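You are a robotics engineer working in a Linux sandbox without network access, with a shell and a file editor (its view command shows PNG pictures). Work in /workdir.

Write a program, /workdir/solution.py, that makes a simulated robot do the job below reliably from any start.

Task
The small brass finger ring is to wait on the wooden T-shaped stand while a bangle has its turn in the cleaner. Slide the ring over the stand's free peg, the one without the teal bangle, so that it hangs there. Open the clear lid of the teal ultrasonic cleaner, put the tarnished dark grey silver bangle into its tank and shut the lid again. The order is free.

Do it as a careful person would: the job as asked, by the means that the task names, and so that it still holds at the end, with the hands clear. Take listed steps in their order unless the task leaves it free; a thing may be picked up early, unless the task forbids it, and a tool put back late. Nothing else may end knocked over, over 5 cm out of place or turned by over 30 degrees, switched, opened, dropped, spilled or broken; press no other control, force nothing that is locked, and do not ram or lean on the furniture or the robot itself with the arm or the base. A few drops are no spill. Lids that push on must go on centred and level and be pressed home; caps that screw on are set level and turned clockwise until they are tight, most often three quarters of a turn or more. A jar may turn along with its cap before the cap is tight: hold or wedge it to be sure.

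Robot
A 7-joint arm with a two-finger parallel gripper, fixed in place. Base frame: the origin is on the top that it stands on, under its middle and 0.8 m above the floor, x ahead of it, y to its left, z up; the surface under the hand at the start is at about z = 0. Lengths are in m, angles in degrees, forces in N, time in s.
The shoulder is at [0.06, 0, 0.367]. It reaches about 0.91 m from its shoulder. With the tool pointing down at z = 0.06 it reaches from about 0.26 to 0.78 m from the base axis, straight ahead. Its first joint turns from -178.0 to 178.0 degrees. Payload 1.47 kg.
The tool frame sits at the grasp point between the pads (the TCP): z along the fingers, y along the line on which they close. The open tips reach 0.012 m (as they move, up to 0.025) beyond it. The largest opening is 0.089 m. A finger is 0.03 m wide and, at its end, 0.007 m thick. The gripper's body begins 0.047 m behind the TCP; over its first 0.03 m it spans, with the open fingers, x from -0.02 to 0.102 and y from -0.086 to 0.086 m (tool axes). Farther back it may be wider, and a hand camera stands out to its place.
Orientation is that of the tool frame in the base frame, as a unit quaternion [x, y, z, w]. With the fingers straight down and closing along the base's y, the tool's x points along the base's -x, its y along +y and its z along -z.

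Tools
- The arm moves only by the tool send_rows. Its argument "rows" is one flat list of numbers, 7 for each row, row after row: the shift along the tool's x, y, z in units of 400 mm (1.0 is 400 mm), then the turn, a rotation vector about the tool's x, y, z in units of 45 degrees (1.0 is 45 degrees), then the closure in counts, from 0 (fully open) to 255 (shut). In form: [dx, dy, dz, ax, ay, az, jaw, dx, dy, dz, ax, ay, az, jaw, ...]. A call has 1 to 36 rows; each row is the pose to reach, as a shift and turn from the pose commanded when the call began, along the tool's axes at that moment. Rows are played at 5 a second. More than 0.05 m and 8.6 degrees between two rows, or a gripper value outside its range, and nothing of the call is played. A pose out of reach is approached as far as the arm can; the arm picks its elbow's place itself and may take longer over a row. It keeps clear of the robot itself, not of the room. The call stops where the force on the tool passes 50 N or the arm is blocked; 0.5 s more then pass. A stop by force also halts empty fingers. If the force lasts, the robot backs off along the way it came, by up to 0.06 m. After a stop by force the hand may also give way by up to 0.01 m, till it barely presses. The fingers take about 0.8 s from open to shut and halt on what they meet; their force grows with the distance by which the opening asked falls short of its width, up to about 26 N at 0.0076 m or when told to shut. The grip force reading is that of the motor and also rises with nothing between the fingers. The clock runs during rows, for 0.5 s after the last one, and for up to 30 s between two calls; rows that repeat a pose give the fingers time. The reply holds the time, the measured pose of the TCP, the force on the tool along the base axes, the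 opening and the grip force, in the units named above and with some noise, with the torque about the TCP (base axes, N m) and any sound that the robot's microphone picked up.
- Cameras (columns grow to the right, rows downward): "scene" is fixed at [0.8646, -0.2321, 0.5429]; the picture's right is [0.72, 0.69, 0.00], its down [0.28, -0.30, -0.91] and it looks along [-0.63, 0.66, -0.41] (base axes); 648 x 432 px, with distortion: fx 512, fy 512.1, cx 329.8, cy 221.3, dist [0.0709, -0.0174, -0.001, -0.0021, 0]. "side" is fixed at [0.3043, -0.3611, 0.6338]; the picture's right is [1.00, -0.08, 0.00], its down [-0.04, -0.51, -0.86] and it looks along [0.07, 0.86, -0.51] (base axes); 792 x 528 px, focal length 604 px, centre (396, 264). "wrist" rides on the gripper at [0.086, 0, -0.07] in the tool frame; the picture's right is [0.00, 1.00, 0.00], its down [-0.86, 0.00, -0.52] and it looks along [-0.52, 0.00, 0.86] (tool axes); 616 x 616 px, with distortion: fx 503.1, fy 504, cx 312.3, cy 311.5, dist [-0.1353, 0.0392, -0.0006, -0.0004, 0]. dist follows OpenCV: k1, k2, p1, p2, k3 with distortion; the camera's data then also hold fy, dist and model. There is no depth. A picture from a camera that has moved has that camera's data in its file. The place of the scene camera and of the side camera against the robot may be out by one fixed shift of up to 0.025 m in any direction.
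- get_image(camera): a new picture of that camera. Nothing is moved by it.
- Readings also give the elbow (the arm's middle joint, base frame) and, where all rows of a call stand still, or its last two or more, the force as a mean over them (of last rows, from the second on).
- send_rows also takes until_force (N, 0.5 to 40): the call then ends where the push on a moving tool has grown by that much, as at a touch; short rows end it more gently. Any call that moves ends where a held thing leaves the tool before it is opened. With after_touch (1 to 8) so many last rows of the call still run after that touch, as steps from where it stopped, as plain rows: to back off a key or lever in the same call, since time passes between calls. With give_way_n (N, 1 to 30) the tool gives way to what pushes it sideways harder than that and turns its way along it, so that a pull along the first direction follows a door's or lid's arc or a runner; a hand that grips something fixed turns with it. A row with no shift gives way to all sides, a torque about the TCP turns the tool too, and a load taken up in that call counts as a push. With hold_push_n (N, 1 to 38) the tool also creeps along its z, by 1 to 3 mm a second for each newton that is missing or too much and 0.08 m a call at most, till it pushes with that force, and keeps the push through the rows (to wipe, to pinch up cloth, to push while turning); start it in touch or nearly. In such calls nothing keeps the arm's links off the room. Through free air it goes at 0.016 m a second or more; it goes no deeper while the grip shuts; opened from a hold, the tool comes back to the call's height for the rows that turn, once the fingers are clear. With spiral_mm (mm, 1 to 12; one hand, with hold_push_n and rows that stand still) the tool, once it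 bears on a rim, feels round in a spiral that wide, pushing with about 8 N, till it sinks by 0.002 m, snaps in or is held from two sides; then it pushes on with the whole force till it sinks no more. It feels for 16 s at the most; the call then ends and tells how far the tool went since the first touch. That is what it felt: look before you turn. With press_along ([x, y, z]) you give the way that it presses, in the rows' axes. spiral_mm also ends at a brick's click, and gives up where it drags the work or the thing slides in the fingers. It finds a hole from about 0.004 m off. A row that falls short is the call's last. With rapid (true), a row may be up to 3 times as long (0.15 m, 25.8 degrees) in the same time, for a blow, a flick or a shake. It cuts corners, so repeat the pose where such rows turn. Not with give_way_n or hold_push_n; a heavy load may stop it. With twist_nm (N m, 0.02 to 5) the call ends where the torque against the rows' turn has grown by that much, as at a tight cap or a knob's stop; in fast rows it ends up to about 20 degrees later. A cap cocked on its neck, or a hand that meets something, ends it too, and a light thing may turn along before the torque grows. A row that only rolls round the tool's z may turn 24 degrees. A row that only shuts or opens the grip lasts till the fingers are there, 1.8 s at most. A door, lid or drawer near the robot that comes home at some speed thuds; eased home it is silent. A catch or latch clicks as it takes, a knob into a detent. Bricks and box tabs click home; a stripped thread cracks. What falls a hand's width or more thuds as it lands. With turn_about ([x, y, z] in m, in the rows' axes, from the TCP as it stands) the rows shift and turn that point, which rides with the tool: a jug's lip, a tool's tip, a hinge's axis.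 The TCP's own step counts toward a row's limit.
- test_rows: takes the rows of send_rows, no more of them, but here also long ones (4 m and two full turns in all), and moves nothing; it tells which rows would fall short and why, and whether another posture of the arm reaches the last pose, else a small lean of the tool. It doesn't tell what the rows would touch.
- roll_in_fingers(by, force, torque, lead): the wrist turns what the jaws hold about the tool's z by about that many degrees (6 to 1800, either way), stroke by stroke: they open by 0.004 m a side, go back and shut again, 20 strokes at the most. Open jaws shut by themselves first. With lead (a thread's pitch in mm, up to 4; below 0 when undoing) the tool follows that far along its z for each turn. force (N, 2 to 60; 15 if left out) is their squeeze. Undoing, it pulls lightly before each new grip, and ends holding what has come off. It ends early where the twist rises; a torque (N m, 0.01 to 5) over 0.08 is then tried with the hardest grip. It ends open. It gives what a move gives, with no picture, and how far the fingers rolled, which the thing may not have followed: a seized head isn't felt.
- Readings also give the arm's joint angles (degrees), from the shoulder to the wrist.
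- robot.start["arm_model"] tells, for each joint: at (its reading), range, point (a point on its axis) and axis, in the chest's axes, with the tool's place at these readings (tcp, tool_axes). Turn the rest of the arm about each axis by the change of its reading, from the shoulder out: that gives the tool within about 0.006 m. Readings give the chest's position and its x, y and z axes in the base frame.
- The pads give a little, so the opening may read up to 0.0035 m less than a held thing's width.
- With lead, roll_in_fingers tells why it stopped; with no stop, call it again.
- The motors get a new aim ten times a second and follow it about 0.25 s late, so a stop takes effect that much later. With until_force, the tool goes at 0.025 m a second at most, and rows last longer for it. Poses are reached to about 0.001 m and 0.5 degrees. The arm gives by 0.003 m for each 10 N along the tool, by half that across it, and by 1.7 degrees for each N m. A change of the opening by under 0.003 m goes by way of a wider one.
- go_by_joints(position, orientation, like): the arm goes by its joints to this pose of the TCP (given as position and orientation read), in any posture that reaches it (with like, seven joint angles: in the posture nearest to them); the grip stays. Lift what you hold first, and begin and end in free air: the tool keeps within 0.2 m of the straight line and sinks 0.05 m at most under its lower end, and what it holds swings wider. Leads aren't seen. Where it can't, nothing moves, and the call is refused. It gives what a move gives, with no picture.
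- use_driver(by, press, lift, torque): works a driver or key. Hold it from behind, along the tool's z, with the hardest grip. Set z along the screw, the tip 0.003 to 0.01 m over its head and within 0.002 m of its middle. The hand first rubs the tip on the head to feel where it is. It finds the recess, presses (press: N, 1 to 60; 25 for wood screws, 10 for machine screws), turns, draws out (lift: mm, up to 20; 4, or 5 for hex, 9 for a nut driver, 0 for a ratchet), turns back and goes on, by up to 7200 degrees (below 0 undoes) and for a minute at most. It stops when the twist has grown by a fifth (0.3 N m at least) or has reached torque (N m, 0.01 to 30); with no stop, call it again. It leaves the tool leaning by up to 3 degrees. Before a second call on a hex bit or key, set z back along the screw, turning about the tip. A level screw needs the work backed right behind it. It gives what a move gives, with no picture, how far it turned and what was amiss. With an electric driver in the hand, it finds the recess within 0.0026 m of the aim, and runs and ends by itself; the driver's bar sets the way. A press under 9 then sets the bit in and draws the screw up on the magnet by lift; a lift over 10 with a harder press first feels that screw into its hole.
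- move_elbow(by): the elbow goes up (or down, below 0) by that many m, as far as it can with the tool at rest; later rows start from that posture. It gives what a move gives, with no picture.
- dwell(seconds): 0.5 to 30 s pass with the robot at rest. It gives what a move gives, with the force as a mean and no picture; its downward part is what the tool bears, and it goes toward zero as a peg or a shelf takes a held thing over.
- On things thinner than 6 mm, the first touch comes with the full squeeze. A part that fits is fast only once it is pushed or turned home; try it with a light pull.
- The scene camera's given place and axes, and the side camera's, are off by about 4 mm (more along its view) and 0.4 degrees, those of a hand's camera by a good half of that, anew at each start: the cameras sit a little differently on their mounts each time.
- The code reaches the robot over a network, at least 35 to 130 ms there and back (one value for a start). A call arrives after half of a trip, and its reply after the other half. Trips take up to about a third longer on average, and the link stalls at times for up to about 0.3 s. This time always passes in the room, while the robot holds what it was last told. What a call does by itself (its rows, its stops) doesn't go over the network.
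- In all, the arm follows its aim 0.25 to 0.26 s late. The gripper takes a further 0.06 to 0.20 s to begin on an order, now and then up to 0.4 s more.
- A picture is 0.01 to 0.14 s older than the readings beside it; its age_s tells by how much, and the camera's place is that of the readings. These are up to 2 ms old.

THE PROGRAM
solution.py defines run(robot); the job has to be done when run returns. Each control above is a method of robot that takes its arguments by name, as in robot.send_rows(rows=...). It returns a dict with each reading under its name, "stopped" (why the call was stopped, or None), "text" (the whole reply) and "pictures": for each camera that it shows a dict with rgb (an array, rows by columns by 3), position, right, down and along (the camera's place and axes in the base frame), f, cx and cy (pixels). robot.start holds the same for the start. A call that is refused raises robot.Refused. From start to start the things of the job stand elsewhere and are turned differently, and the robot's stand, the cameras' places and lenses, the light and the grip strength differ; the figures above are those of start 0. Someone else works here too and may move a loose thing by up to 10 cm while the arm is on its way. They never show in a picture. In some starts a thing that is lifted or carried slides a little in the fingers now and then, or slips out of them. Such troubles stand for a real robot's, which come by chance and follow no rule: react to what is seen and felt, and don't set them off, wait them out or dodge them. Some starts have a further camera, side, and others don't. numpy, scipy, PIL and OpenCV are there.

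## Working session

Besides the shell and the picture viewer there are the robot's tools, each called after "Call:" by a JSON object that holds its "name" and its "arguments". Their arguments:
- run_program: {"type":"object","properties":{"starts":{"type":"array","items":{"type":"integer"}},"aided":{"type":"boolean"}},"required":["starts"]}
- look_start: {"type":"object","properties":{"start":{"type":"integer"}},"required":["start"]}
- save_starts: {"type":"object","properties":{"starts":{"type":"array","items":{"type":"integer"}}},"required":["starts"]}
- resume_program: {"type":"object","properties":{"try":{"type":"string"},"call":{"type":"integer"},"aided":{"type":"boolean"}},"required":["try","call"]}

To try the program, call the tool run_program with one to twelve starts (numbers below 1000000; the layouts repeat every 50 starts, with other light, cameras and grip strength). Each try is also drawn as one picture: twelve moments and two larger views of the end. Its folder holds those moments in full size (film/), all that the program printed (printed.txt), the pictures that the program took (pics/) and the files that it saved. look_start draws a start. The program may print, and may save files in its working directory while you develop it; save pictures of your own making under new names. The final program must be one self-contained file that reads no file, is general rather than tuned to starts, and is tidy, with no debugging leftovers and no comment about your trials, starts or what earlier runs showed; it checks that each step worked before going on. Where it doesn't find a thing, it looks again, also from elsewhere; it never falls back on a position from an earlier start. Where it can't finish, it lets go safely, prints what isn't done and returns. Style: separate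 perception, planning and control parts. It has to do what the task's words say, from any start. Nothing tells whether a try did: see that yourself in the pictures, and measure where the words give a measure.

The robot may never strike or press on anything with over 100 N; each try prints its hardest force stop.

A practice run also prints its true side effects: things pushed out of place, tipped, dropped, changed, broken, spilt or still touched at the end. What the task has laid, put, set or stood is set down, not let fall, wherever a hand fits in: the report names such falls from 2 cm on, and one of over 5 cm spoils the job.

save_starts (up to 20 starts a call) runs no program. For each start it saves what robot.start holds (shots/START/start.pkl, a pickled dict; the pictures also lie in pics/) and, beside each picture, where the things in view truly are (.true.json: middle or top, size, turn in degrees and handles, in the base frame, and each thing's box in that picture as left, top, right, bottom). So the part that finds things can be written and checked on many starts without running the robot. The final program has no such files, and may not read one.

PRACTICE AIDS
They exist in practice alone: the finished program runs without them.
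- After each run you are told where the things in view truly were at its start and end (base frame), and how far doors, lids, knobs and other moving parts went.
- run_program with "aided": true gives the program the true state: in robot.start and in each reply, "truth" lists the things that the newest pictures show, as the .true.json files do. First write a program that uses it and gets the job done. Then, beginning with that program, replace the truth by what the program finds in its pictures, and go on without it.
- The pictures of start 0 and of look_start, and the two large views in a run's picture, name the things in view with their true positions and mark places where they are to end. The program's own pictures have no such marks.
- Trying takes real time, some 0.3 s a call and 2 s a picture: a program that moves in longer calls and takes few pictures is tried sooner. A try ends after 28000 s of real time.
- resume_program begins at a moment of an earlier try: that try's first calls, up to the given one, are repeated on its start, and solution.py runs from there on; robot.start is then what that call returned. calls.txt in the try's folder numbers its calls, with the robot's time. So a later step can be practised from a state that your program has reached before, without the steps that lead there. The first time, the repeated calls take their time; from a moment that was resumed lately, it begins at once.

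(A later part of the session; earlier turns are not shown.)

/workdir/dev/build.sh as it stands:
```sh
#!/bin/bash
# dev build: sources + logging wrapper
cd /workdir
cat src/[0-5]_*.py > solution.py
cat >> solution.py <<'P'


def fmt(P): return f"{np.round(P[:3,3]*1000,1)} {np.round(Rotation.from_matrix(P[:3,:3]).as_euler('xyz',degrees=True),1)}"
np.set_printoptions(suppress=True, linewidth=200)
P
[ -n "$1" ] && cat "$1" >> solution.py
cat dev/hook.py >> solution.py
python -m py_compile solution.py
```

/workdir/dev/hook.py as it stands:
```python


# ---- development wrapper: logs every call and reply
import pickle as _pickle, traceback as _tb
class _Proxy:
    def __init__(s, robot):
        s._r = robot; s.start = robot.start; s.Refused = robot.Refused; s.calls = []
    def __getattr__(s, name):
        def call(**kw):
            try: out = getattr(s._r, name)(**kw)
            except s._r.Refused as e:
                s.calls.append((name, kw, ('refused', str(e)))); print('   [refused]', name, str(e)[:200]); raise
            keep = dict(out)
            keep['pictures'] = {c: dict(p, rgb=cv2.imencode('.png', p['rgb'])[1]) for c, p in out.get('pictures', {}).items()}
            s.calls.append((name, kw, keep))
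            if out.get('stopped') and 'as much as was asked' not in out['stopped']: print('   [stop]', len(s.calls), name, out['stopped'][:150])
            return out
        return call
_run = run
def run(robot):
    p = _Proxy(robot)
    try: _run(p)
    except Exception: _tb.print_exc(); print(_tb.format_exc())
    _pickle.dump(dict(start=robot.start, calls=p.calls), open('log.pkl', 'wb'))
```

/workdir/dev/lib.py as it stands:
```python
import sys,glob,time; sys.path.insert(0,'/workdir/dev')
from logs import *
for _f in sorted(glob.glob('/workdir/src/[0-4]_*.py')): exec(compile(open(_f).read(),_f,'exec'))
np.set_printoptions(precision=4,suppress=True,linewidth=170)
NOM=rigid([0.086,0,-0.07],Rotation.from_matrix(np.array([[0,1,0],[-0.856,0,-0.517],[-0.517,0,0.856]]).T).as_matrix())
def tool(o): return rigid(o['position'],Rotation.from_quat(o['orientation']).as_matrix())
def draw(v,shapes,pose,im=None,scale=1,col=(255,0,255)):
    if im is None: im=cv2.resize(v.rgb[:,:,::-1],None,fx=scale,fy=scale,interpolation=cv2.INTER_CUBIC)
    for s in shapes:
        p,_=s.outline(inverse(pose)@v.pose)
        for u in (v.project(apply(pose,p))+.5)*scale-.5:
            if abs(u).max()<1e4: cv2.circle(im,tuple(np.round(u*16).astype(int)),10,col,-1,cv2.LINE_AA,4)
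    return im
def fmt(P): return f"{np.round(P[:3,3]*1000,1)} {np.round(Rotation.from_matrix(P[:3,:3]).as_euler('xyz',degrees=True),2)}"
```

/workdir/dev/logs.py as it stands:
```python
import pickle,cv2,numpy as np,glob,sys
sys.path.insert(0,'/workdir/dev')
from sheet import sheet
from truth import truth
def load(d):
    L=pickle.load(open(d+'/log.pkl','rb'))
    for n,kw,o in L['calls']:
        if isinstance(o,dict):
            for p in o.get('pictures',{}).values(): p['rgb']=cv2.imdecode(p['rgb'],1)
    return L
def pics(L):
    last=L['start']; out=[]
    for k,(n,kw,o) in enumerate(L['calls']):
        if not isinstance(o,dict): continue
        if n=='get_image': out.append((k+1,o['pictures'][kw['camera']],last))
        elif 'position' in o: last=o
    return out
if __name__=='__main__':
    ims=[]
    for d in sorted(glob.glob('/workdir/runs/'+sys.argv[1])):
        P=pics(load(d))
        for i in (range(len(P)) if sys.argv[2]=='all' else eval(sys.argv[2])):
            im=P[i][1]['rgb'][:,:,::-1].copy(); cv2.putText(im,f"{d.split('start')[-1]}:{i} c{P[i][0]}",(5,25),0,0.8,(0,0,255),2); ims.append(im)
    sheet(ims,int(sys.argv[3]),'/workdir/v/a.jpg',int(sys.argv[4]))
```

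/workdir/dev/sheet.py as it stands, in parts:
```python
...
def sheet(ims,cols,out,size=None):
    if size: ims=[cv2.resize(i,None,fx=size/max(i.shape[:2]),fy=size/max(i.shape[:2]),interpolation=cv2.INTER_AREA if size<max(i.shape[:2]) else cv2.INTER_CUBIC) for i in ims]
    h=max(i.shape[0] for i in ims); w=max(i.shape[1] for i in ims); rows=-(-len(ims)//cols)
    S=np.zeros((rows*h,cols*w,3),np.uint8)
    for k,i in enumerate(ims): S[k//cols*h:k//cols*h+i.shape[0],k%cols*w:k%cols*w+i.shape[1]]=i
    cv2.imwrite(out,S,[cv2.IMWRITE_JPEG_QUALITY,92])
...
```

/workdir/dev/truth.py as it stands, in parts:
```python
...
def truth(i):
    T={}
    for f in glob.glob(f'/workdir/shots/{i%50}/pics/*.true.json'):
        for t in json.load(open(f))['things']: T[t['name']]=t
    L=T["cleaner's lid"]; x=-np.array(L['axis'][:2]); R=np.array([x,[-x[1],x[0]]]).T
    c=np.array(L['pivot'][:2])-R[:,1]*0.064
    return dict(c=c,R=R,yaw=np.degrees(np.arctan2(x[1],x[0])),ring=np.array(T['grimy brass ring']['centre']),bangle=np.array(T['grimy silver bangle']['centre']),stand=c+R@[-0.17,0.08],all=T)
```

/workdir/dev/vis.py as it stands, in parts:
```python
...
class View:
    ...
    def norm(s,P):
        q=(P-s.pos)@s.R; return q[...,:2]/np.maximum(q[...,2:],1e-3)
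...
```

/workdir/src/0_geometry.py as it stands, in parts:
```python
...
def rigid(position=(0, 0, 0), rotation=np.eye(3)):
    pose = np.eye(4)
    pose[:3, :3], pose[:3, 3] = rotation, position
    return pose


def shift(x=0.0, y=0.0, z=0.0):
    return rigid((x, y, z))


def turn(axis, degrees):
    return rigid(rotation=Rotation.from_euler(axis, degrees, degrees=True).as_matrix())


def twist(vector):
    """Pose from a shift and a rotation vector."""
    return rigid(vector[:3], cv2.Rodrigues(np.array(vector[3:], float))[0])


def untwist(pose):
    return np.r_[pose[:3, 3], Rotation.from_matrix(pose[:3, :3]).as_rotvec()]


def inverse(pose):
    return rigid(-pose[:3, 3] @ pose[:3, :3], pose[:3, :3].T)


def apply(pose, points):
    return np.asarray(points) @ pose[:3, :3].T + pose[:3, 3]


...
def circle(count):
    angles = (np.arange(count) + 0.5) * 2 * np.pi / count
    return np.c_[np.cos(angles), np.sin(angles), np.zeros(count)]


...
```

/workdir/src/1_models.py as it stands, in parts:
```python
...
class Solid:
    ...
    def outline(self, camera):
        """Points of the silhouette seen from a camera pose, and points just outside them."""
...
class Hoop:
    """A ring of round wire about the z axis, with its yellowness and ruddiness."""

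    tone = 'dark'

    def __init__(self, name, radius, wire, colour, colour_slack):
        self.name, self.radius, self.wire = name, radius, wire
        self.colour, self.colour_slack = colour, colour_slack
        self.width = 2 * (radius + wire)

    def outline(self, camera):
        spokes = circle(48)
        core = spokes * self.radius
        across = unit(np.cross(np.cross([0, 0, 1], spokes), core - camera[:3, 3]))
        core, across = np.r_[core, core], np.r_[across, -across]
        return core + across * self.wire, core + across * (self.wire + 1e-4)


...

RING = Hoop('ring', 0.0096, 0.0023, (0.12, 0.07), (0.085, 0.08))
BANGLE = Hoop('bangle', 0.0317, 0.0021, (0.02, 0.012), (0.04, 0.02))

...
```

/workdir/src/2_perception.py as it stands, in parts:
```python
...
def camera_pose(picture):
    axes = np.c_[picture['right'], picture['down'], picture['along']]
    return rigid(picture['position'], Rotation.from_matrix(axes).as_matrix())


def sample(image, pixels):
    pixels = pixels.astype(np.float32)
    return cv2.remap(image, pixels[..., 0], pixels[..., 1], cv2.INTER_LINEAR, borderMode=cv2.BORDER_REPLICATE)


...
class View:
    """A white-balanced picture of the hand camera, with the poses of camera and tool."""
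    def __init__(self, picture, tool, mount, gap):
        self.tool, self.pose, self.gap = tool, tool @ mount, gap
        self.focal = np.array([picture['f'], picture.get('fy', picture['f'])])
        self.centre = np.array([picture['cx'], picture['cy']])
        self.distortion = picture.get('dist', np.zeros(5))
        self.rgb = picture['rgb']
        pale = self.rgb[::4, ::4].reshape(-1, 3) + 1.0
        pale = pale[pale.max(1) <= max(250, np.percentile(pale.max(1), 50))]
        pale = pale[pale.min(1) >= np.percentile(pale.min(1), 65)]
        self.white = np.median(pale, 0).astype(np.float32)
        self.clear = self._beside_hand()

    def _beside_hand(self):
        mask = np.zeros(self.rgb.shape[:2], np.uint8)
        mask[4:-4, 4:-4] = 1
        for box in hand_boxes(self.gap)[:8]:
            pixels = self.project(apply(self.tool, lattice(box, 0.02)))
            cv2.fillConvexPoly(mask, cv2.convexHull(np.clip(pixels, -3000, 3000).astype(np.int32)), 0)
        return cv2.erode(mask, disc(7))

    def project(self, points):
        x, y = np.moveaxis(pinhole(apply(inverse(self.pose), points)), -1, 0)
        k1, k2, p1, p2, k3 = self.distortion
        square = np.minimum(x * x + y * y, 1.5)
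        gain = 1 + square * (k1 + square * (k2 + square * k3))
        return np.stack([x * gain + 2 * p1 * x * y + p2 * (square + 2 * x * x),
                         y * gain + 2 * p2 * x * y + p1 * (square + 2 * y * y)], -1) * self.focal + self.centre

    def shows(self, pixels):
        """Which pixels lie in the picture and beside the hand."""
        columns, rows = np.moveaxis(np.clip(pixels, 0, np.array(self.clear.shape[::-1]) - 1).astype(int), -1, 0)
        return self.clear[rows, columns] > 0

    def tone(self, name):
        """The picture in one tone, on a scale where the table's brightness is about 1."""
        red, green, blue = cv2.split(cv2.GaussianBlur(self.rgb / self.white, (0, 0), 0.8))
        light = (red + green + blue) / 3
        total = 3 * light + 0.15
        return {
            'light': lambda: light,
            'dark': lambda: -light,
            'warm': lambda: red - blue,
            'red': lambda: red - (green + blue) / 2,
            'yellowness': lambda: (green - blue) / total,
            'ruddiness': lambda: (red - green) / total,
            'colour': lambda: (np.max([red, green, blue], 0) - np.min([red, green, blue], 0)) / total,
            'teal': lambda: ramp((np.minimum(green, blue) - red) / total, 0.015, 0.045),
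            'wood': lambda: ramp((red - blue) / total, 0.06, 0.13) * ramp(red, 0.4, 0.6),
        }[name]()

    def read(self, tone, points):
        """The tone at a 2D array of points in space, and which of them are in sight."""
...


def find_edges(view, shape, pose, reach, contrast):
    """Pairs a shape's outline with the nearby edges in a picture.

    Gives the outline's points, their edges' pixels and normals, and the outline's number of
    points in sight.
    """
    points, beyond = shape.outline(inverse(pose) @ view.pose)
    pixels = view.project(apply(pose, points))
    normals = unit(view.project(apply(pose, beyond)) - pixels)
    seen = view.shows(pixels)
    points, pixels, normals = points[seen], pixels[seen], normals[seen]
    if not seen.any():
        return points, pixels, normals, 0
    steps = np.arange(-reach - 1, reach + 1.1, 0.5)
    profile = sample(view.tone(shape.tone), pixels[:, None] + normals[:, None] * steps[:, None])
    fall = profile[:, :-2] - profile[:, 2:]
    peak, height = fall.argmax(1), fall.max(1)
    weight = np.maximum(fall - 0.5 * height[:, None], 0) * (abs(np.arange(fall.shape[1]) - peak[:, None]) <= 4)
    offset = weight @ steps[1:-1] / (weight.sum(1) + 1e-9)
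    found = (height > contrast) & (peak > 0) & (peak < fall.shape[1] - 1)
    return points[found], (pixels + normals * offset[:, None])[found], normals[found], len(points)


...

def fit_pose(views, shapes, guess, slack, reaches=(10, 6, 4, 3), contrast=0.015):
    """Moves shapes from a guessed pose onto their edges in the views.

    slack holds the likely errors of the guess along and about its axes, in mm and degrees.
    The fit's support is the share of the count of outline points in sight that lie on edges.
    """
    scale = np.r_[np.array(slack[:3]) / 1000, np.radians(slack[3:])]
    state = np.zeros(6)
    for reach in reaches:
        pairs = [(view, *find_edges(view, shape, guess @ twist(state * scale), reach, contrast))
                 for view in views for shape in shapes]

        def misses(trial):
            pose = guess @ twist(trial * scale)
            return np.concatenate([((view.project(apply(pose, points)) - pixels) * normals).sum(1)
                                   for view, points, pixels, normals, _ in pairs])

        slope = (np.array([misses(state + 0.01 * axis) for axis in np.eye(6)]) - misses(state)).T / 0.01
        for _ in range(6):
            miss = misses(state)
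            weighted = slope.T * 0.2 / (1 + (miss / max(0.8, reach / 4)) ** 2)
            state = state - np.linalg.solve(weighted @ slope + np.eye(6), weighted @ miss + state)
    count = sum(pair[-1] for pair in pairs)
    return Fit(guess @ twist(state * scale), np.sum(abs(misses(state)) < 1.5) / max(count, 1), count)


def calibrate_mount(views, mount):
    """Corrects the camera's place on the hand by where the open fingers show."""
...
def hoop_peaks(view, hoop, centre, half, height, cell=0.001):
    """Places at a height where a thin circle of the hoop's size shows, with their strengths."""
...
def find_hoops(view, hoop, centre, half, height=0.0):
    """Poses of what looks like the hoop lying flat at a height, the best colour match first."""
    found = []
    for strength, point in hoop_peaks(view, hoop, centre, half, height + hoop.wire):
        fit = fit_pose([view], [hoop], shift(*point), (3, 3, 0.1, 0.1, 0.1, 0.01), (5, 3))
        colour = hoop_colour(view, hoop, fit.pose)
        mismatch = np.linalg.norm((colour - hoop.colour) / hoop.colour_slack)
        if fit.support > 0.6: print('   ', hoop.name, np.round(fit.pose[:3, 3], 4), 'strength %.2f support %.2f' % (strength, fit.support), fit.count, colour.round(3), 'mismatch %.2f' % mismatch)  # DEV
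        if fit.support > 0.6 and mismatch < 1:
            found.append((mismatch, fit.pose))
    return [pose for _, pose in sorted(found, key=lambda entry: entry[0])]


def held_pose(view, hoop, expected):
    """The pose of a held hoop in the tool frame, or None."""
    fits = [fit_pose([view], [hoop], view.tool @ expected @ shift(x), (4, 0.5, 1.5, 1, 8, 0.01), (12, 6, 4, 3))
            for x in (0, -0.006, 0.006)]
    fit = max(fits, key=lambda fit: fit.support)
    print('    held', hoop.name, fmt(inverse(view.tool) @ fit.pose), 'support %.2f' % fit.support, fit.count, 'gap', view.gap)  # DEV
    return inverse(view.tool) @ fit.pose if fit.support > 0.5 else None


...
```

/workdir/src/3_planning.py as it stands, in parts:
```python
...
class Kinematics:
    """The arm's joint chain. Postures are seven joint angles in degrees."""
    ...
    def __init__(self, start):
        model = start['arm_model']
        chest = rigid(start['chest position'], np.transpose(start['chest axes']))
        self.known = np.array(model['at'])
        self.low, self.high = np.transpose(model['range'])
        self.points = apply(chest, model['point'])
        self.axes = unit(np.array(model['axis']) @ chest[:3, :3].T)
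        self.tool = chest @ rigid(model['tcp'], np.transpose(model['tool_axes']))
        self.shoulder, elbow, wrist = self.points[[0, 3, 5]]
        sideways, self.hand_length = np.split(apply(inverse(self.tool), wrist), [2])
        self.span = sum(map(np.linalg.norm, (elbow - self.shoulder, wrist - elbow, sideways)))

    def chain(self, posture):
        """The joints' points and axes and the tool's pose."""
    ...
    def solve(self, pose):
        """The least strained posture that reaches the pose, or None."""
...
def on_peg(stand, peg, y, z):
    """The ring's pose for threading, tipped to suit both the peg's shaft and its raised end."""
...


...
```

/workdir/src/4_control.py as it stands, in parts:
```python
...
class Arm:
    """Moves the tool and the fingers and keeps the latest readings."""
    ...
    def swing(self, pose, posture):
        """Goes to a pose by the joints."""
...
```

Call:
{"name": "run_program", "arguments": {"starts": [0]}}

```text
start 0: the program ran to its end; ended at 100 s after 57 calls; force stops 0; side effects: grimy bangle is still touched; picture: runs/008_start0/film.png
truly, at the start (base frame, m): grimy brass ring middle [0.384, 0.232, 0.002], turned 72.0 degrees; right peg of the stand top [0.447, 0.43, 0.215], turned 0.0 degrees; cleaner's lid middle [0.56, 0.358, 0.095], turned to -0.0 degrees (shut 0.0, open 100.0); grimy silver bangle middle [0.461, 0.187, 0.002], turned -96.0 degrees; cleaner's tank top [0.56, 0.36, 0.035], turned 0.0 degrees; enamelled bangle middle [0.343, 0.444, 0.191], turned 0.0 degrees; findings dish middle [0.34, 0.16, 0.014], turned 0.0 degrees; ear wire middle [0.411, 0.125, 0.001], turned 64.0 degrees
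truly, at the end (base frame, m): grimy brass ring middle [0.384, 0.232, 0.002], turned 72.0 degrees; right peg of the stand top [0.447, 0.43, 0.215], turned 0.0 degrees; cleaner's lid middle [0.56, 0.432, 0.161], turned to 97.3 degrees (shut 0.0, open 100.0); grimy silver bangle middle [0.462, 0.189, 0.137], turned -96.0 degrees; cleaner's time key middle [0.52, 0.28, 0.035], slid to -0.0 (shut 0.0, open 0.002); ear wire middle [0.411, 0.125, 0.001], turned 64.0 degrees; findings dish middle [0.34, 0.16, 0.014], turned 0.0 degrees; cleaner's start key middle [0.6, 0.28, 0.035], slid to -0.0 (shut 0.0, open 0.002); ultrasonic cleaner middle [0.56, 0.341, 0.046], turned 0.0 degrees; beaded ball middle [0.254, 0.26, 0.011], turned 32.0 degrees; display stand middle [0.393, 0.44, 0.114], turned 0.0 degrees; enamelled bangle middle [0.343, 0.444, 0.191], turned 0.0 degrees; frosted round bead middle [0.231, 0.276, 0.007], turned 0.0 degrees; crochet bead middle [0.216, 0.244, 0.013], turned 8.0 degrees; silver thread spool middle [0.209, 0.187, 0.012], turned -178.0 degrees; resin bezel pendant middle [0.71, 0.163, 0.002], turned 0.0 degrees
truly, parts that move: cleaner's lid turns from 0 (shut) to 100 (open) degrees: -0 at the start, -0 to 97.3 on the way, 97.3 at the end; cleaner's time key slides from 0 (shut) to 2 (open) mm: -0 at the start, -0 to -0 on the way, -0 at the end; cleaner's start key slides from 0 (shut) to 2 (open) mm: -0 at the start, -0 to -0 on the way, -0 at the end; earring hook turns from -100 (shut) to 100 (open) degrees: -0 at the start, -0 to -0 on the way, -0 at the end; UV lamp's start key slides from 0 (shut) to 2 (open) mm: -0 at the start, -0 to -0 on the way, -0 at the end; UV lamp's drawer slides from 0 (shut) to 85 (open) mm: 0 at the start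, 0 to 0 on the way, 0 at the end
13.1 -101.6] [ 37.  37.  -2.  78.  -8.  74. 140.] vias 0
  cleaner [560.8 359.9  -0.1] [ 0.  -0.  -0.2] 0.8227848101265823 316
    swings [(0, 15, 0.15), (0, 25, 0.169)]
    travel [560.2 210.3 186.4] [-100.    -0.    -0.2] [ -7.  40.   5. 111.  81.  80. -60.] vias 1
      trim [0.6 2.1 0.8] 0.06
      trim [ 0.4 -1.3  0.1] 0.06
      trim [-1.   0.4 -0.1] 0.06
      trim [-0.4 -0.6  0.8] 0.06
      trim [ 0.1 -1.2 -1.6] 0.11
      trim [-0.6  0.6 -0.5] 0.06
    lid at 98.33808512061772 [ 63.3  42.6 -24.   76.7  -0.6  58.6  45.5] [ 1.8  0.7 -0.8]
    travel [562.6 318.4 239.2] [ 179.9  -13.1 -101.8] [ 37.  37.  -2.  79.  -8.  74. 140.] vias 0
  cleaner [560.7 359.8  -0.4] [-0.  -0.  -0.1] 0.8095238095238095 315
    tab [0. 0. 0.] [0. 0. 0.] support 0.00 57
== load_bangle
    travel [447.2 224.4 197. ] [180.  -31.1 -65.1] [ 44.  14.  -2. 124. -35.  57. 131.] vias 0
    bangle [0.461  0.1855 0.0021] strength 0.44 support 0.65 96 [0.019 0.009] mismatch 0.17
    travel [474.5 166.2 199.5] [179.9 -13.1 -65.3] [ 28.   7.  -1. 131. -19.  43. 106.] vias 0
    grasp (240, 0, 0.07959999999999999, 0.0676, True) cost 0.25
    travel [461.  185.5 155.7] [ 180.    0. -120.] [ 26.  12.  -1. 134.   0.  34. 145.] vias 0
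    bangle [0.4601 0.1848 0.0021] strength 0.82 support 0.60 96 [0.023 0.009] mismatch 0.17
    bangle [0.4598 0.1841 0.0021] strength 0.88 support 0.61 96 [0.022 0.009] mismatch 0.18
      trim [ 0.3  0.4 -0.1] 0.11
    touch [-0.3 -0.4 -3.2] growth 0.003524250042564417
    gripped 0.0681 [1.5 0.1 0.3]
    held bangle [-0.6  0.  17.7] [-0.1  0.2 -0. ] support 0.33 88 gap 0.0681
Traceback (most recent call last):
  File "solution.py", line 1210, in run
    try: _run(p)
         ~~~~^^^
  File "solution.py", line 1184, in run
    step()
    ~~~~^^
  File "solution.py", line 1113, in load_bangle
    hold = self.measure_hold(self.look())
  File "solution.py", line 1062, in measure_hold
    raise Trouble(f'the {hoop.name} does not show between the fingers')
<run_path>.Trouble: the bangle does not show between the fingers
Traceback (most recent call last):
  File "solution.py", line 1210, in run
    try: _run(p)
         ~~~~^^^
  File "solution.py", line 1184, in run
    step()
    ~~~~^^
  File "solution.py", line 1113, in load_bangle
    hold = self.measure_hold(self.look())
  File "solution.py", line 1062, in measure_hold
    raise Trouble(f'the {hoop.name} does not show between the fingers')
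<run_path>.Trouble: the bangle does not show between the fingers
```

```bash
cd /workdir; wc -l src/*; cat >> dev/lib.py <<'E'
def views(d):
    L=load(d); P=pics(L); m0=inverse(tool(L['start']))@camera_pose(L['start']['pictures']['wrist'])
    m,s=calibrate_mount([View(P[0][1],tool(P[0][2]),m0,P[0][2]['finger_gap'])],m0)
    return [View(p,tool(o),m,o['finger_gap']) for k,p,o in P]
def crop(v,shapes,pose,half,size=600,edges=None):
    u=v.project(pose[:3,3]); sc=size/(2*half); M=np.array([[sc,0,size/2-sc*u[0]],[0,sc,size/2-sc*u[1]]])
    im=cv2.warpAffine(v.rgb[:,:,::-1],M,(size,size),flags=cv2.INTER_CUBIC)
    for s in shapes:
        p,_=s.outline(inverse(pose)@v.pose)
        for q in v.project(apply(pose,p))@M[:,:2].T+M[:,2]: cv2.circle(im,tuple(np.round(q*16).astype(int)),20,(255,0,255),-1,cv2.LINE_AA,4)
        if edges:
            for q in find_edges(v,s,pose,edges,0.015)[1]@M[:,:2].T+M[:,2]: cv2.circle(im,tuple(np.round(q*16).astype(int)),20,(0,255,0),-1,cv2.LINE_AA,4)
    return im
E
cat > dev/t3.py <<'E'
from lib import *
V=views('runs/008_start0'); print(len(V))
ims=[]
for k in (-5,-3,-2):
    ims.append(crop(V[k],[BANGLE],shift(0.461,0.187,0.0021),160 if k>-5 else 80,900,5))
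ims.append(crop(V[-1],[BANGLE],V[-1].tool@shift(0,0,0.0177),160,900,5))
sheet(ims,2,'v/a.jpg')
E
python dev/t3.py
```

```text
  102 src/0_geometry.py
  132 src/1_models.py
  289 src/2_perception.py
  289 src/3_planning.py
   78 src/4_control.py
  294 src/5_task.py
 1184 total
12
```

View /workdir/v/a.jpg

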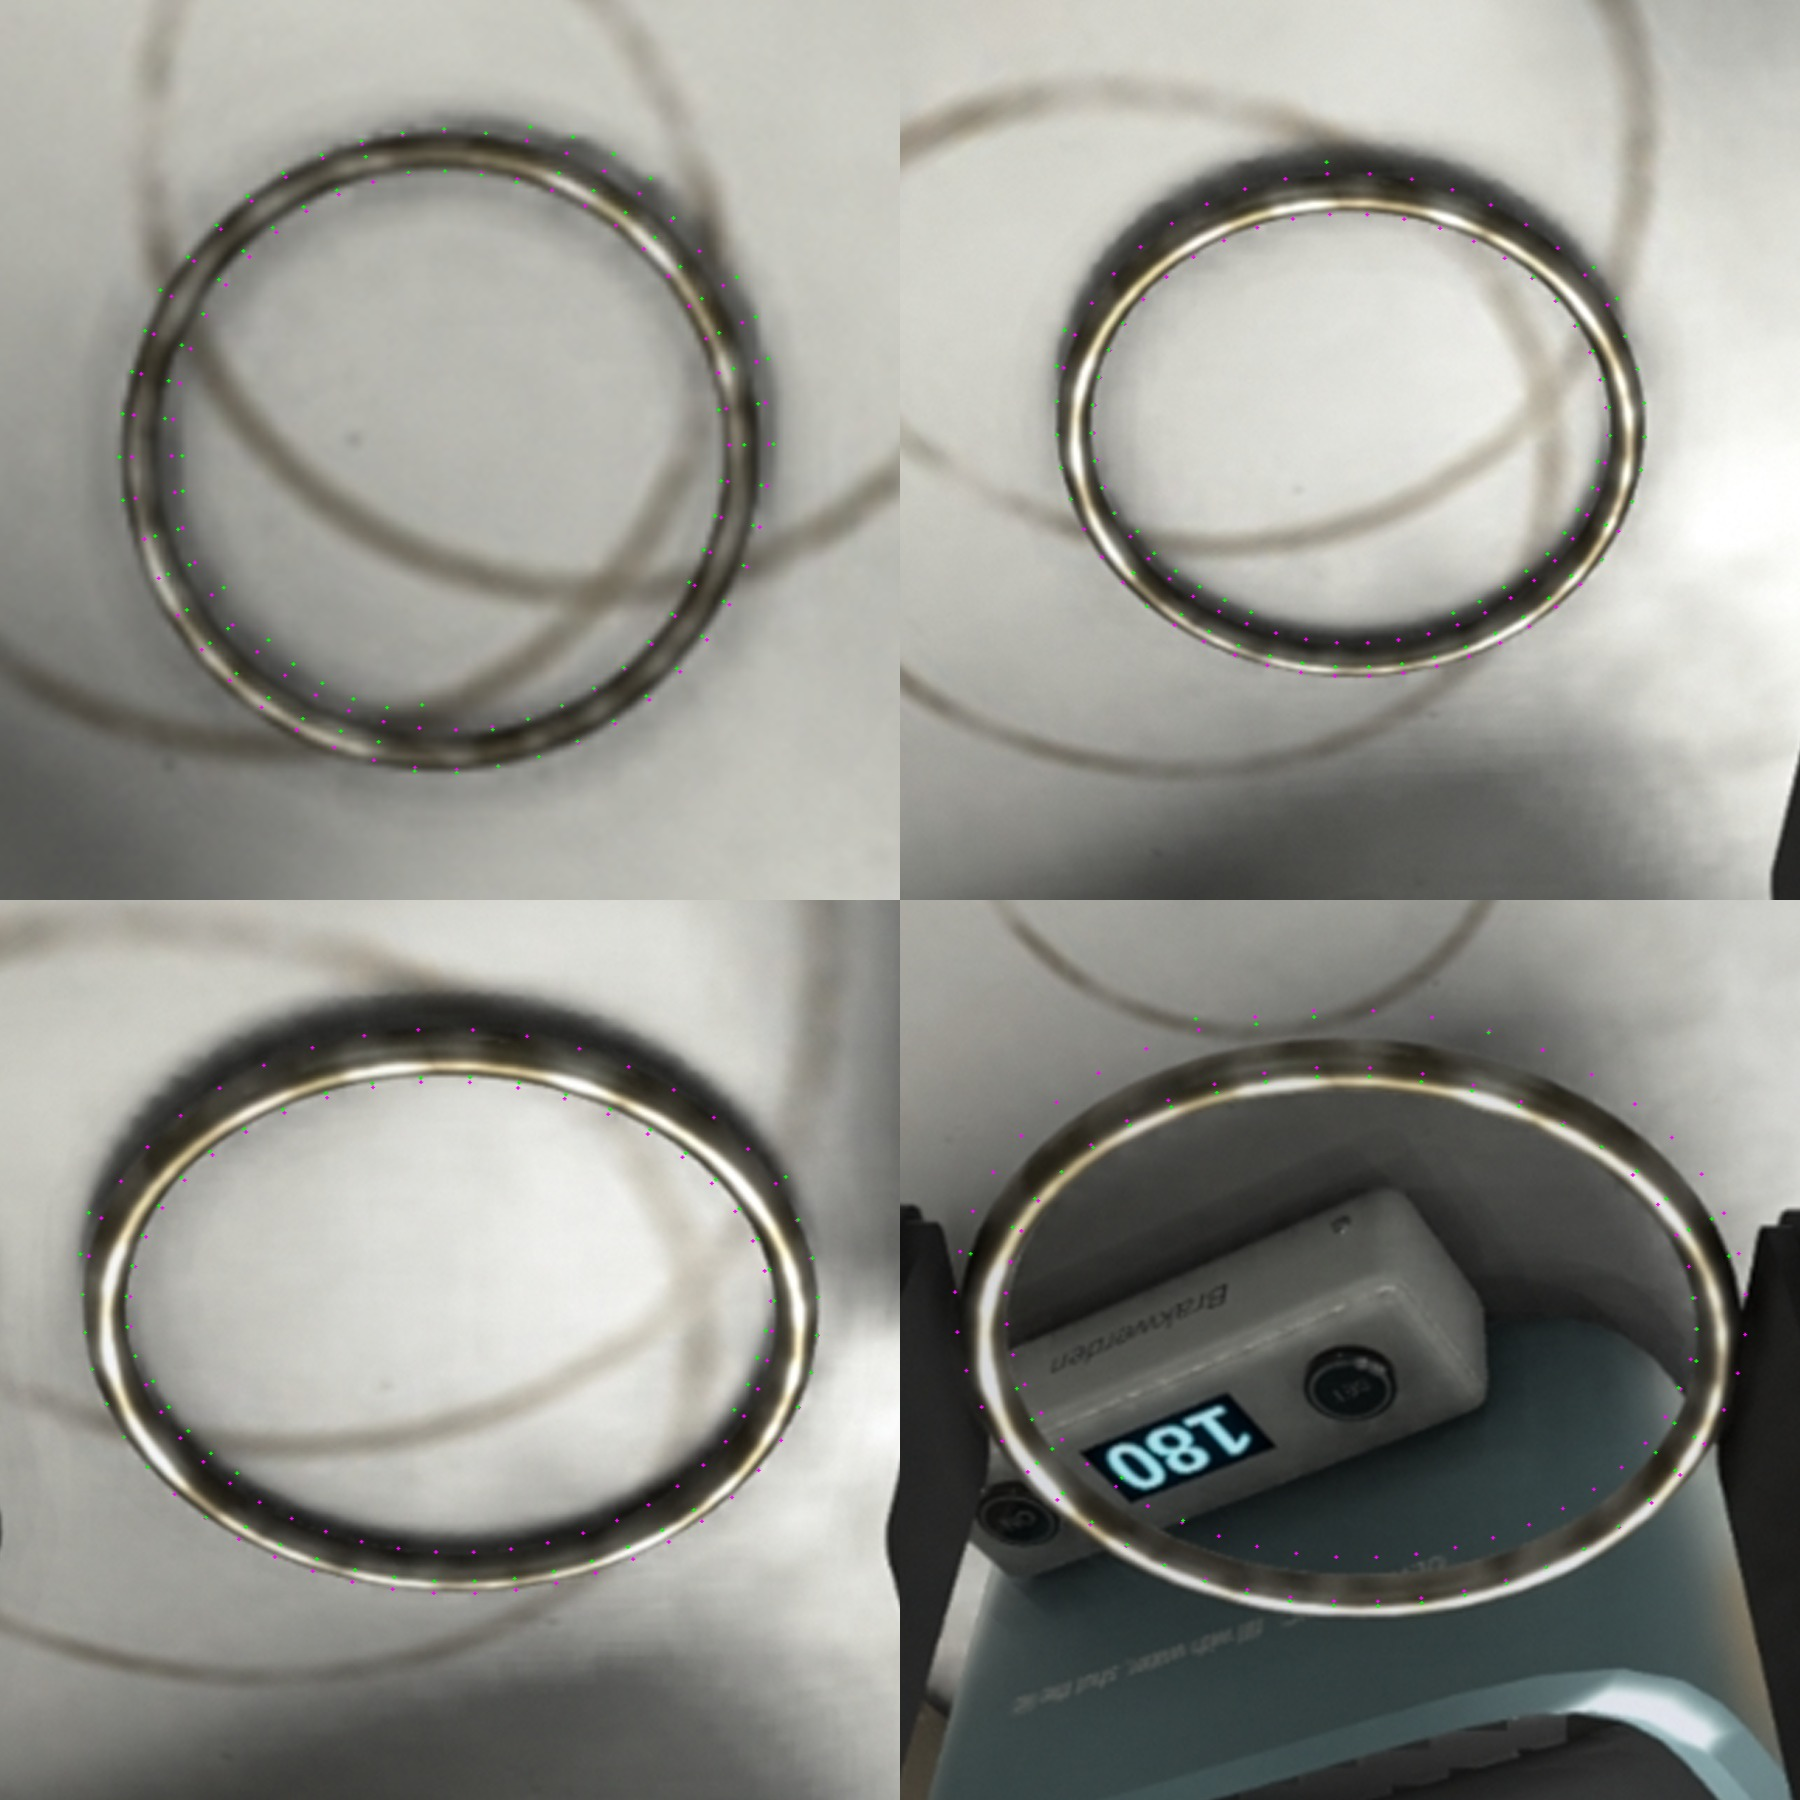

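```bash
cd /workdir; python - <<'E'
s=open('src/2_perception.py').read()
s=s.replace("def find_edges(view, shape, pose, reach, contrast):","def find_edges(view, shape, pose, reach, contrast, tone):")
s=s.replace("sample(view.tone(shape.tone), pixels[:, None]","sample(view.tone(tone or shape.tone), pixels[:, None]")
s=s.replace("    peak, height = fall.argmax(1), fall.max(1)\n","    if tone == 'any':\n        fall = abs(fall).mean(-1)\n    peak, height = fall.argmax(1), fall.max(1)\n")
s=s.replace("reaches=(10, 6, 4, 3), contrast=0.015):","reaches=(10, 6, 4, 3), contrast=0.015, tone=None):").replace("reach, contrast))\n                 for view","reach, contrast, tone))\n                 for view")
s=s.replace("            'dark': lambda: -light,\n","            'dark': lambda: -light,\n            'any': lambda: np.log(np.dstack([red, green, blue]) + 0.05),\n            'brass': lambda: (red - blue) / total,\n")
s=s.replace('''    def tone(self, name):
        """The picture in one tone, on a scale where the table's brightness is about 1."""
''','''    def tone(self, name):
        """The picture in one tone, on a scale where the table's brightness is about 1."""
        if name not in self.tones:
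            self.tones[name] = self._in_tone(name)
        return self.tones[name]

    def _in_tone(self, name):
''').replace("        self.clear = self._beside_hand()\n","        self.clear = self._beside_hand()\n        self.tones = {}\n")
open('src/2_perception.py','w').write(s)
s=open('dev/lib.py').read().replace("edges=None):","edges=None,tone=None):").replace("edges,0.015)","edges,0.015,tone)")
open('dev/lib.py','w').write(s)
E
cat > dev/t4.py <<'E'
from lib import *
m=NOM@twist(np.r_[0.0042,-0.0016,-0.0011,0,0,0])
V8=views('runs/008_start0'); m=inverse(V8[0].tool)@V8[0].pose
def old(r,k):
    l=pickle.load(open(f'runs/{r}_start0/log.pkl','rb'))[k]; v=View(l['pic'],rigid(l['p'],l['R']),m,l['gap']); v.truth={t['name']:t for t in l['truth']}; return v
def dims(vs,z,R0,r0,tone):
    best=[]
    for R in R0:
        for r in r0:
            h=Hoop('',R,r,0,0); e=0
            for v in vs:
                f=fit_pose([v],[h],v.tool@shift(z=z),(4,0.5,0.3,1,2,0.01),(10,6,4,3),tone=tone)
                p,q,n,c=find_edges(v,h,f.pose,3,0.015,tone); e+=np.minimum(abs(((v.project(apply(f.pose,p))-q)*n).sum(1)),2).sum()+2*(c-len(p))
            best.append((e/len(vs)/c,R,r,fmt(inverse(v.tool)@f.pose),f.support))
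    for b in sorted(best)[:4]: print(np.round(b[:3],4),b[3:])
rs=[old('006',k) for k in (2,3,4,12,13)]
dims(rs,0.0232,np.arange(0.0094,0.0103,0.0002),np.arange(0.0019,0.0026,0.0002),'any')
bs=[old('005',k) for k in (15,16)]+[V8[-1]]
dims(bs,0.0177,np.arange(0.0317,0.0327,0.0002),np.arange(0.0015,0.0023,0.0002),'any')
E
python dev/t4.py
```

```text
[0.5618 0.01   0.0019] ('[ 0.5  0.  23.2] [-0.06  0.47 -0.  ]', np.float64(0.8333333333333334))
[0.589  0.0102 0.0019] ('[ 0.4  0.  23.3] [-0.18  1.51 -0.  ]', np.float64(0.7738095238095238))
[0.6786 0.0098 0.0019] ('[ 0.6  0.  23.2] [ 0.01 -0.64 -0.  ]', np.float64(0.8095238095238095))
[0.8435 0.0096 0.0019] ('[ 0.7  0.  23.2] [-0.02 -1.83  0.  ]', np.float64(0.6395348837209303))
[0.9144 0.0319 0.0019] ('[-2.5  0.  17.7] [ 0.03 -0.13 -0.  ]', np.float64(0.7613636363636364))
[0.9308 0.0321 0.0019] ('[-2.6 -0.1 17.8] [-0.07  0.24 -0.  ]', np.float64(0.7613636363636364))
[0.9403 0.0317 0.0019] ('[-2.3  0.1 17.6] [ 0.07 -0.48 -0.  ]', np.float64(0.7840909090909091))
[1.0434 0.0323 0.0019] ('[-1.6 -0.1 17.7] [-0.12 -0.58  0.  ]', np.float64(0.5632183908045977))
```

```bash
cd /workdir; python - <<'E'
s=open('src/1_models.py').read()
s=s.replace("Hoop('ring', 0.0096, 0.0023,","Hoop('ring', 0.010, 0.002, 'brass',").replace("Hoop('bangle', 0.0317, 0.0021,","Hoop('bangle', 0.032, 0.002, 'dark',")
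s=s.replace("    tone = 'dark'\n\n","").replace("name, radius, wire, colour, colour_slack):\n        self.name, self.radius, self.wire = name, radius, wire","name, radius, wire, tone, colour, colour_slack):\n        self.name, self.radius, self.wire, self.tone = name, radius, wire, tone")
open('src/1_models.py','w').write(s)
E
cat > dev/t4.py <<'E'
from lib import *
V8=views('runs/008_start0'); m=inverse(V8[0].tool)@V8[0].pose
def old(r,k):
    l=pickle.load(open(f'runs/{r}_start0/log.pkl','rb'))[k]; v=View(l['pic'],rigid(l['p'],l['R']),m,l['gap']); v.truth={t['name']:t for t in l['truth']}; return v
def test(v,h,c):
    s=''
    for st,p in hoop_peaks(v,h,c[:2],0.07,0.002)[:1]:
        s+=f'{h.name} d{np.linalg.norm(v.pose[:3,3]-c):.2f} peak {st:.2f} {np.round((p-c)[:2]*1000,1)}'
        for tone,con in (('dark',0.015),('any',0.04),('brass',0.004)):
            f=fit_pose([v],[h],shift(*p),(3,3,0.1,0.1,0.1,0.01),(8,5,3),con,tone); s+=f' | {tone} {np.round((f.pose[:3,3]-c)[:2]*1000,1)} {f.support:.2f}'
    print(s)
for k in (0,5,10,15): v=old('006',k); test(v,RING,np.array(v.truth['grimy brass ring']['centre']))
for k in (0,1,-5,-4,-3,-2):
    test(V8[k],RING,np.array([0.384,0.232,0.002]));test(V8[k],BANGLE,np.array([0.461,0.187,0.002]))
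for d in sorted(glob.glob('runs/007_*')):
    t=truth(int(d.split('start')[-1]))
    for v in views(d):
        for h in (RING,BANGLE):
            if v.shows(v.project(t[h.name][None]))[0]: test(v,h,t[h.name])
E
python dev/t4.py
```

```text
ring d0.14 peak 0.65 [ 0. -0.] | dark [0.1 0.1] 0.91 | any [0.1 0.1] 0.80 | brass [ 0.  -0.2] 0.65
ring d0.14 peak 0.56 [1. 0.] | dark [-0.1  0.5] 0.88 | any [-0.1  0.4] 0.78 | brass [-0.1  0.2] 0.69
ring d0.13 peak 0.64 [-0.  0.] | dark [-0.   0.5] 0.86 | any [0.  0.4] 0.78 | brass [-0.1  0.2] 0.65
ring d0.13 peak 0.69 [ 1. -1.] | dark [ 0.6 -0.4] 0.88 | any [ 0.6 -0.4] 0.77 | brass [ 0.5 -0.7] 0.66
ring d0.54 peak 0.41 [-2.  1.] | dark [-1.2  0.8] 0.80 | any [-0.7  1.8] 0.48 | brass [-0.4  2.3] 1.00
bangle d0.53 peak 0.33 [-1.  0.] | dark [-1.2  0.8] 0.83 | any [-0.9  0.9] 0.51 | brass [-0.4  2.3] 0.96
ring d0.54 peak 0.43 [-2.  1.] | dark [-1.3  0.5] 0.80 | any [-0.7  1.5] 0.47 | brass [-0.4  2.2] 1.00
bangle d0.53 peak 0.33 [-1.  0.] | dark [-1.1  0.3] 0.85 | any [-0.9  0.8] 0.57 | brass [-0.4  2.1] 0.96
ring d0.31 peak 0.52 [ 1. -1.] | dark [ 0.3 -1.8] 0.67 | any [1.2 0.5] 0.64 | brass [1.1 0.5] 0.97
bangle d0.30 peak 0.43 [-0. -1.] | dark [-0.  -1.4] 0.60 | any [0.9 0.8] 0.53 | brass [0.9 0.7] 0.96
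ring d0.33 peak 0.51 [ 1. -2.] | dark [ 0.1 -2. ] 0.66 | any [0.8 0. ] 0.55 | brass [0.9 0.2] 0.97
bangle d0.30 peak 0.44 [-0. -2.] | dark [-0.4 -2. ] 0.71 | any [-0.3 -1.9] 0.66 | brass [0.7 0.5] 0.94
ring d0.18 peak 0.83 [ 0. -2.] | dark [-0.4 -3. ] 0.64 | any [-0.4 -2.6] 0.51 | brass [0.5 0.1] 0.91
bangle d0.16 peak 0.80 [-1. -2.] | dark [-1.1 -2.4] 0.59 | any [-0.8 -2. ] 0.67 | brass [0.1 0.2] 0.82

bangle d0.13 peak 0.87 [-2. -3.] | dark [-1.2 -2.9] 0.56 | any [-1.  -2.4] 0.59 | brass [-0.1 -0.1] 0.79
ring d0.56 peak 0.39 [ 2. -1.] | dark [ 0.6 -1.3] 0.81 | any [ 0.9 -0.2] 0.56 | brass [1.5 0.9] 1.00
bangle d0.52 peak 0.57 [ 1. -1.] | dark [ 1.  -1.5] 0.83 | any [ 1.2 -1.2] 0.62 | brass [1.3 0.2] 0.97
bangle d0.54 peak 0.60 [ 2. -2.] | dark [ 1.7 -3.3] 0.92 | any [ 2.  -2.2] 0.49 | brass [ 2.2 -0.7] 0.99
ring d0.54 peak 0.38 [-2.  0.] | dark [-1.8  0.1] 0.96 | any [-1.8 -0.2] 0.48 | brass [-1.4 -1. ] 1.00
bangle d0.52 peak 0.41 [-2.  0.] | dark [-2.   0.7] 0.86 | any [-1.7  0. ] 0.48 | brass [-1.4 -0.2] 1.00
ring d0.60 peak 0.33 [-0.  1.] | dark [-0.3  1.3] 0.90 | any [-0.3  1.7] 0.54 | brass [-0.1  1.1] 1.00
ring d0.56 peak 0.38 [-0.  1.] | dark [0.3 1.1] 0.78 | any [0.3 1.3] 0.50 | brass [0.4 1.6] 1.00
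ring d0.55 peak 0.42 [2. 1.] | dark [ 1.1 -0.2] 0.79 | any [2.1 1.1] 0.52 | brass [2.  1.3] 1.00
bangle d0.54 peak 0.49 [ 1. -0.] | dark [ 1.1 -0.7] 0.80 | any [1.4 1.2] 0.42 | brass [1.5 1.2] 0.96
bangle d0.53 peak 0.58 [ 3. -3.] | dark [ 2.3 -2.9] 0.77 | any [ 2.5 -2.7] 0.57 | brass [ 2.6 -1.3] 0.98
ring d0.57 peak 0.27 [-1.  0.] | dark [-0.6  0.4] 0.82 | any [-0.6  0.8] 0.47 | brass [-0.8  1. ] 1.00
bangle d0.64 peak 0.31 [-2. -0.] | dark [-1.2  0.4] 0.89 | any [-1.   0.4] 0.50 | brass [-1.   0.7] 0.98
ring d0.60 peak 0.35 [ 1. -2.] | dark [ 1.2 -1.4] 0.89 | any [ 1.1 -1.5] 0.47 | brass [ 1.  -0.6] 1.00
```

```bash
cd /workdir; python - <<'E'
s=open('src/1_models.py').read()
s=s.replace("0.002, 'brass',","0.002,").replace("0.002, 'dark',","0.002,")
s=s.replace("name, radius, wire, tone, colour, colour_slack):\n        self.name, self.radius, self.wire, self.tone = name, radius, wire, tone","name, radius, wire, colour, colour_slack):\n        self.name, self.radius, self.wire = name, radius, wire")
s=s.replace('''ruddiness."""

''','''ruddiness."""

    tone = 'tint'

''')
open('src/1_models.py','w').write(s)
s=open('src/2_perception.py').read()
s=s.replace("'brass': lambda","'tint': lambda")
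s=s.replace("        fit = fit_pose([view], [hoop], shift(*point), (3, 3, 0.1, 0.1, 0.1, 0.01), (5, 3))\n","""        reach = round(0.003 * view.focal[0] / np.linalg.norm(view.pose[:3, 3] - point))
        fit = fit_pose([view], [hoop], shift(*point), (3, 3, 0.1, 0.1, 0.1, 0.01), (reach, reach // 2 + 1, 3), 0.004)
""").replace("fit.support > 0.6 and mismatch","fit.support > 0.45 and mismatch").replace("if fit.support > 0.6: print","if mismatch < 1.1 or hoop is BANGLE or strength > 0.25: print")
s=s.replace("""    fits = [fit_pose([view], [hoop], view.tool @ expected @ shift(x), (4, 0.5, 1.5, 1, 8, 0.01), (12, 6, 4, 3))
            for x in (0, -0.006, 0.006)]""","""    fits = [fit_pose([view], [hoop], view.tool @ expected @ shift(x), (4, 0.5, 1, 1, 8, 0.01), (6, 4, 3), 0.04, 'any')
            for x in np.arange(-0.012, 0.0121, 0.002)]""")
open('src/2_perception.py','w').write(s)
s=open('dev/hook.py').read().replace("_tb.print_exc(); print(_tb.format_exc())","print(_tb.format_exc()[-700:])")
open('dev/hook.py','w').write(s)
E
dev/build.sh
```

```text
(no output)
```

Call:
{"name": "run_program", "arguments": {"starts": [0]}}

```text
start 0: the program ran to its end; ended at 212 s after 104 calls; force stops 0; side effects: grimy ring is still touched; picture: runs/009_start0/film.png
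truly, at the start (base frame, m): grimy brass ring middle [0.384, 0.232, 0.002], turned 72.0 degrees; right peg of the stand top [0.447, 0.43, 0.215], turned 0.0 degrees; cleaner's lid middle [0.56, 0.358, 0.095], turned to -0.0 degrees (shut 0.0, open 100.0); grimy silver bangle middle [0.461, 0.187, 0.002], turned -96.0 degrees; cleaner's tank top [0.56, 0.36, 0.035], turned 0.0 degrees; enamelled bangle middle [0.343, 0.444, 0.191], turned 0.0 degrees; findings dish middle [0.34, 0.16, 0.014], turned 0.0 degrees; ear wire middle [0.411, 0.125, 0.001], turned 64.0 degrees
truly, at the end (base frame, m): grimy brass ring middle [0.383, 0.231, 0.142], turned 71.0 degrees; right peg of the stand top [0.447, 0.43, 0.215], turned 0.0 degrees; cleaner's lid middle [0.56, 0.358, 0.095], turned to -0.0 degrees (shut 0.0, open 100.0); grimy silver bangle middle [0.561, 0.359, 0.038], turned 159.0 degrees; findings dish middle [0.34, 0.16, 0.014], turned 0.0 degrees; small wooden bead middle [0.306, 0.227, 0.002], turned 155.0 degrees; small wooden bead middle [0.289, 0.253, 0.002], turned 104.0 degrees; ear wire middle [0.285, 0.227, 0.001], turned -140.0 degrees; cleaner's time key middle [0.52, 0.28, 0.035], slid to -0.0 (shut 0.0, open 0.002); ear wire middle [0.411, 0.125, 0.001], turned 64.0 degrees; small glass bead middle [0.286, 0.166, 0.002], turned 168.0 degrees; small glass bead middle [0.316, 0.332, 0.002], turned -21.0 degrees; beaded ball middle [0.254, 0.26, 0.011], turned 32.0 degrees; wire hoop middle [0.254, 0.228, 0.002], turned -160.0 degrees; wire hoop middle [0.251, 0.228, 0.001], turned -165.0 degrees; small wooden bead middle [0.267, 0.167, 0.002], turned 80.0 degrees
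truly, parts that move: cleaner's lid turns from 0 (shut) to 100 (open) degrees: -0 at the start, -0 to 96.6 on the way, -0 at the end; cleaner's time key slides from 0 (shut) to 2 (open) mm: -0 at the start, -0 to -0 on the way, -0 at the end; cleaner's start key slides from 0 (shut) to 2 (open) mm: -0 at the start, -0 to -0 on the way, -0 at the end; earring hook turns from -100 (shut) to 100 (open) degrees: -0 at the start, -0 to -0 on the way, -0 at the end; UV lamp's start key slides from 0 (shut) to 2 (open) mm: -0 at the start, -0 to -0 on the way, -0 at the end; UV lamp's drawer slides from 0 (shut) to 85 (open) mm: 0 at the start, 0 to 0 on the way, 0 at the end

      trim [0.1 0.1 0.6] 0.12
    tank touch [ 0.2 -1.2  1.4]
    travel [562.6 318.4 238.8] [ 179.9  -13.1 -101.8] [ 37.  37.  -2.  79.  -8.  74. 140.] vias 0
  cleaner [560.5 360.   -0.6] [-0.  -0.  -0.1] 0.8095238095238095 315
[(np.float32(0.4305038), array([0.56069595, 0.35691014, 0.03650021], dtype=float32))]
== shut_lid
    swings [(0, 15, 0.15), (0, 25, 0.169)]
    travel [554.2 449.9 299.1] [172.5 -14.9   1.8] [ 49.  38.  -2.  71. -16.  67.  52.] vias 1
      trim [ 0.3 -0.4 -0.3] 0.3
      trim [0.1 0.  0. ] 0.41
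    lid at -0.41957285586670834 [-33.8  68.9  45.6 105.3  56.   46.3 -58.1] [-0.3  0.6 -1. ]
    travel [617.2 236.1 290.8] [-179.9  -49.1  123.2] [   4.   46.    5.   65.   40.   94. -122.] vias 0
  cleaner [559.  359.5  -0.6] [-0.  -0.  -0.1] 0.7916666666666666 240
    tab [ 0.1  0.4 -0.1] [-0.  0.  0.] support 0.79 42
== hang_ring
    travel [403.3 200.5 196.9] [-180.   -31.1  125.7] [  16.    6.    1.  134.   36.   56. -134.] vias 0
    ring [0.3834 0.2313 0.002 ] strength 0.60 support 0.97 96 [0.121 0.061] mismatch 0.11
    travel [374.5 151.8 183.9] [179.9   3.9 -99.6] [ 24.  -9.   0. 154.   6.  33. 119.] vias 0
    grasp (300, 0, 0.0325, 0.024, True) cost 0.10
    travel [383.4 231.3 164.6] [180.   0. -60.] [ 36.   3.  -0. 144.   0.  33.  96.] vias 0
    ring [0.3843 0.232  0.002 ] strength 0.81 support 0.90 96 [0.139 0.065] mismatch 0.23
    ring [0.3839 0.2319 0.002 ] strength 0.45 support 0.72 96 [0.136 0.066] mismatch 0.19
      trim [1.  0.6 0.3] 0.1
      trim [-0.2 -0.4  0.1] 0.1
    touch [-0.7  0.1 -0.3] growth 0.00039805575730307574
    gripped 0.0239 [-0.5  0.2  0.1]
    travel [397.4 256.9 275.9] [-175.1  -71.2   85.5] [   8.   -1.   -0.  148.   86.   70. -144.] vias 0
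   [refused] go_by_joints it found no way there; nothing moved
221, in run
    try: _run(p)
         ~~~~^^^
  File "solution.py", line 1195, in run
    step()
    ~~~~^^
  File "solution.py", line 1153, in hang_ring
    self.go_to((on_peg(world.stand, 0, -0.16, 0.27) @ inverse(hold), 0))
    ~~~~~~~~~~^^^^^^^^^^^^^^^^^^^^^^^^^^^^^^^^^^^^^^^^^^^^^^^^^^^^^^^^^^
  File "solution.py", line 938, in go_to
    self.travel(self.planner.ranked(choices, self.arm.posture, round(self.arm.gap, 3)))
    ~~~~~~~~~~~^^^^^^^^^^^^^^^^^^^^^^^^^^^^^^^^^^^^^^^^^^^^^^^^^^^^^^^^^^^^^^^^^^^^^^^^
  File "solution.py", line 935, in travel
    raise Trouble('there is no clear way to where the hand has to go')
<run_path>.Trouble: there is no clear way to where the hand has to go
```

```bash
cd /workdir; tail -4 runs/009_start0/calls.txt; cat > dev/p1.py <<'E'
def run(robot):
    a=Arm(robot); a.opening=0.0145
    S=pickle_start
    K=Kinematics(S); print(a.posture, 'arm_model' in robot.start)
    hold=shift(z=0.023); st=shift(0.39,0.44,0.002)@turn('y',1.43)
    for y,z in ((-0.16,0.27),(-0.12,0.25),(-0.09,0.23)):
        P=on_peg(st,0,y,z)@inverse(hold); q=K.solve(P)
        path=[K.chain(p)[2][:3,3] for p in np.linspace(a.posture,q,9)]
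        print(q.round(),np.round(path,3).tolist())
        r=robot.test_rows(rows=np.r_[untwist(inverse(a.aim)@P)/a.ROW_UNITS,200].tolist()); print(r['text'][:600])
        try: a.swing(P,q); print('ok',a.posture); break
        except robot.Refused as e: print(e)
E
python - <<'E'
import pickle
s=pickle.load(open('/workdir/shots/0/start.pkl','rb'))
open('/workdir/dev/p1.py','a').write('pickle_start='+repr({k:s[k] for k in ('arm_model','chest position','chest axes')})+'\n')
E
dev/build.sh dev/p1.py
```

```text
100 206.2 s send_rows
101 207.8 s send_rows
102 209.3 s send_rows
103 211.7 s send_rows
```

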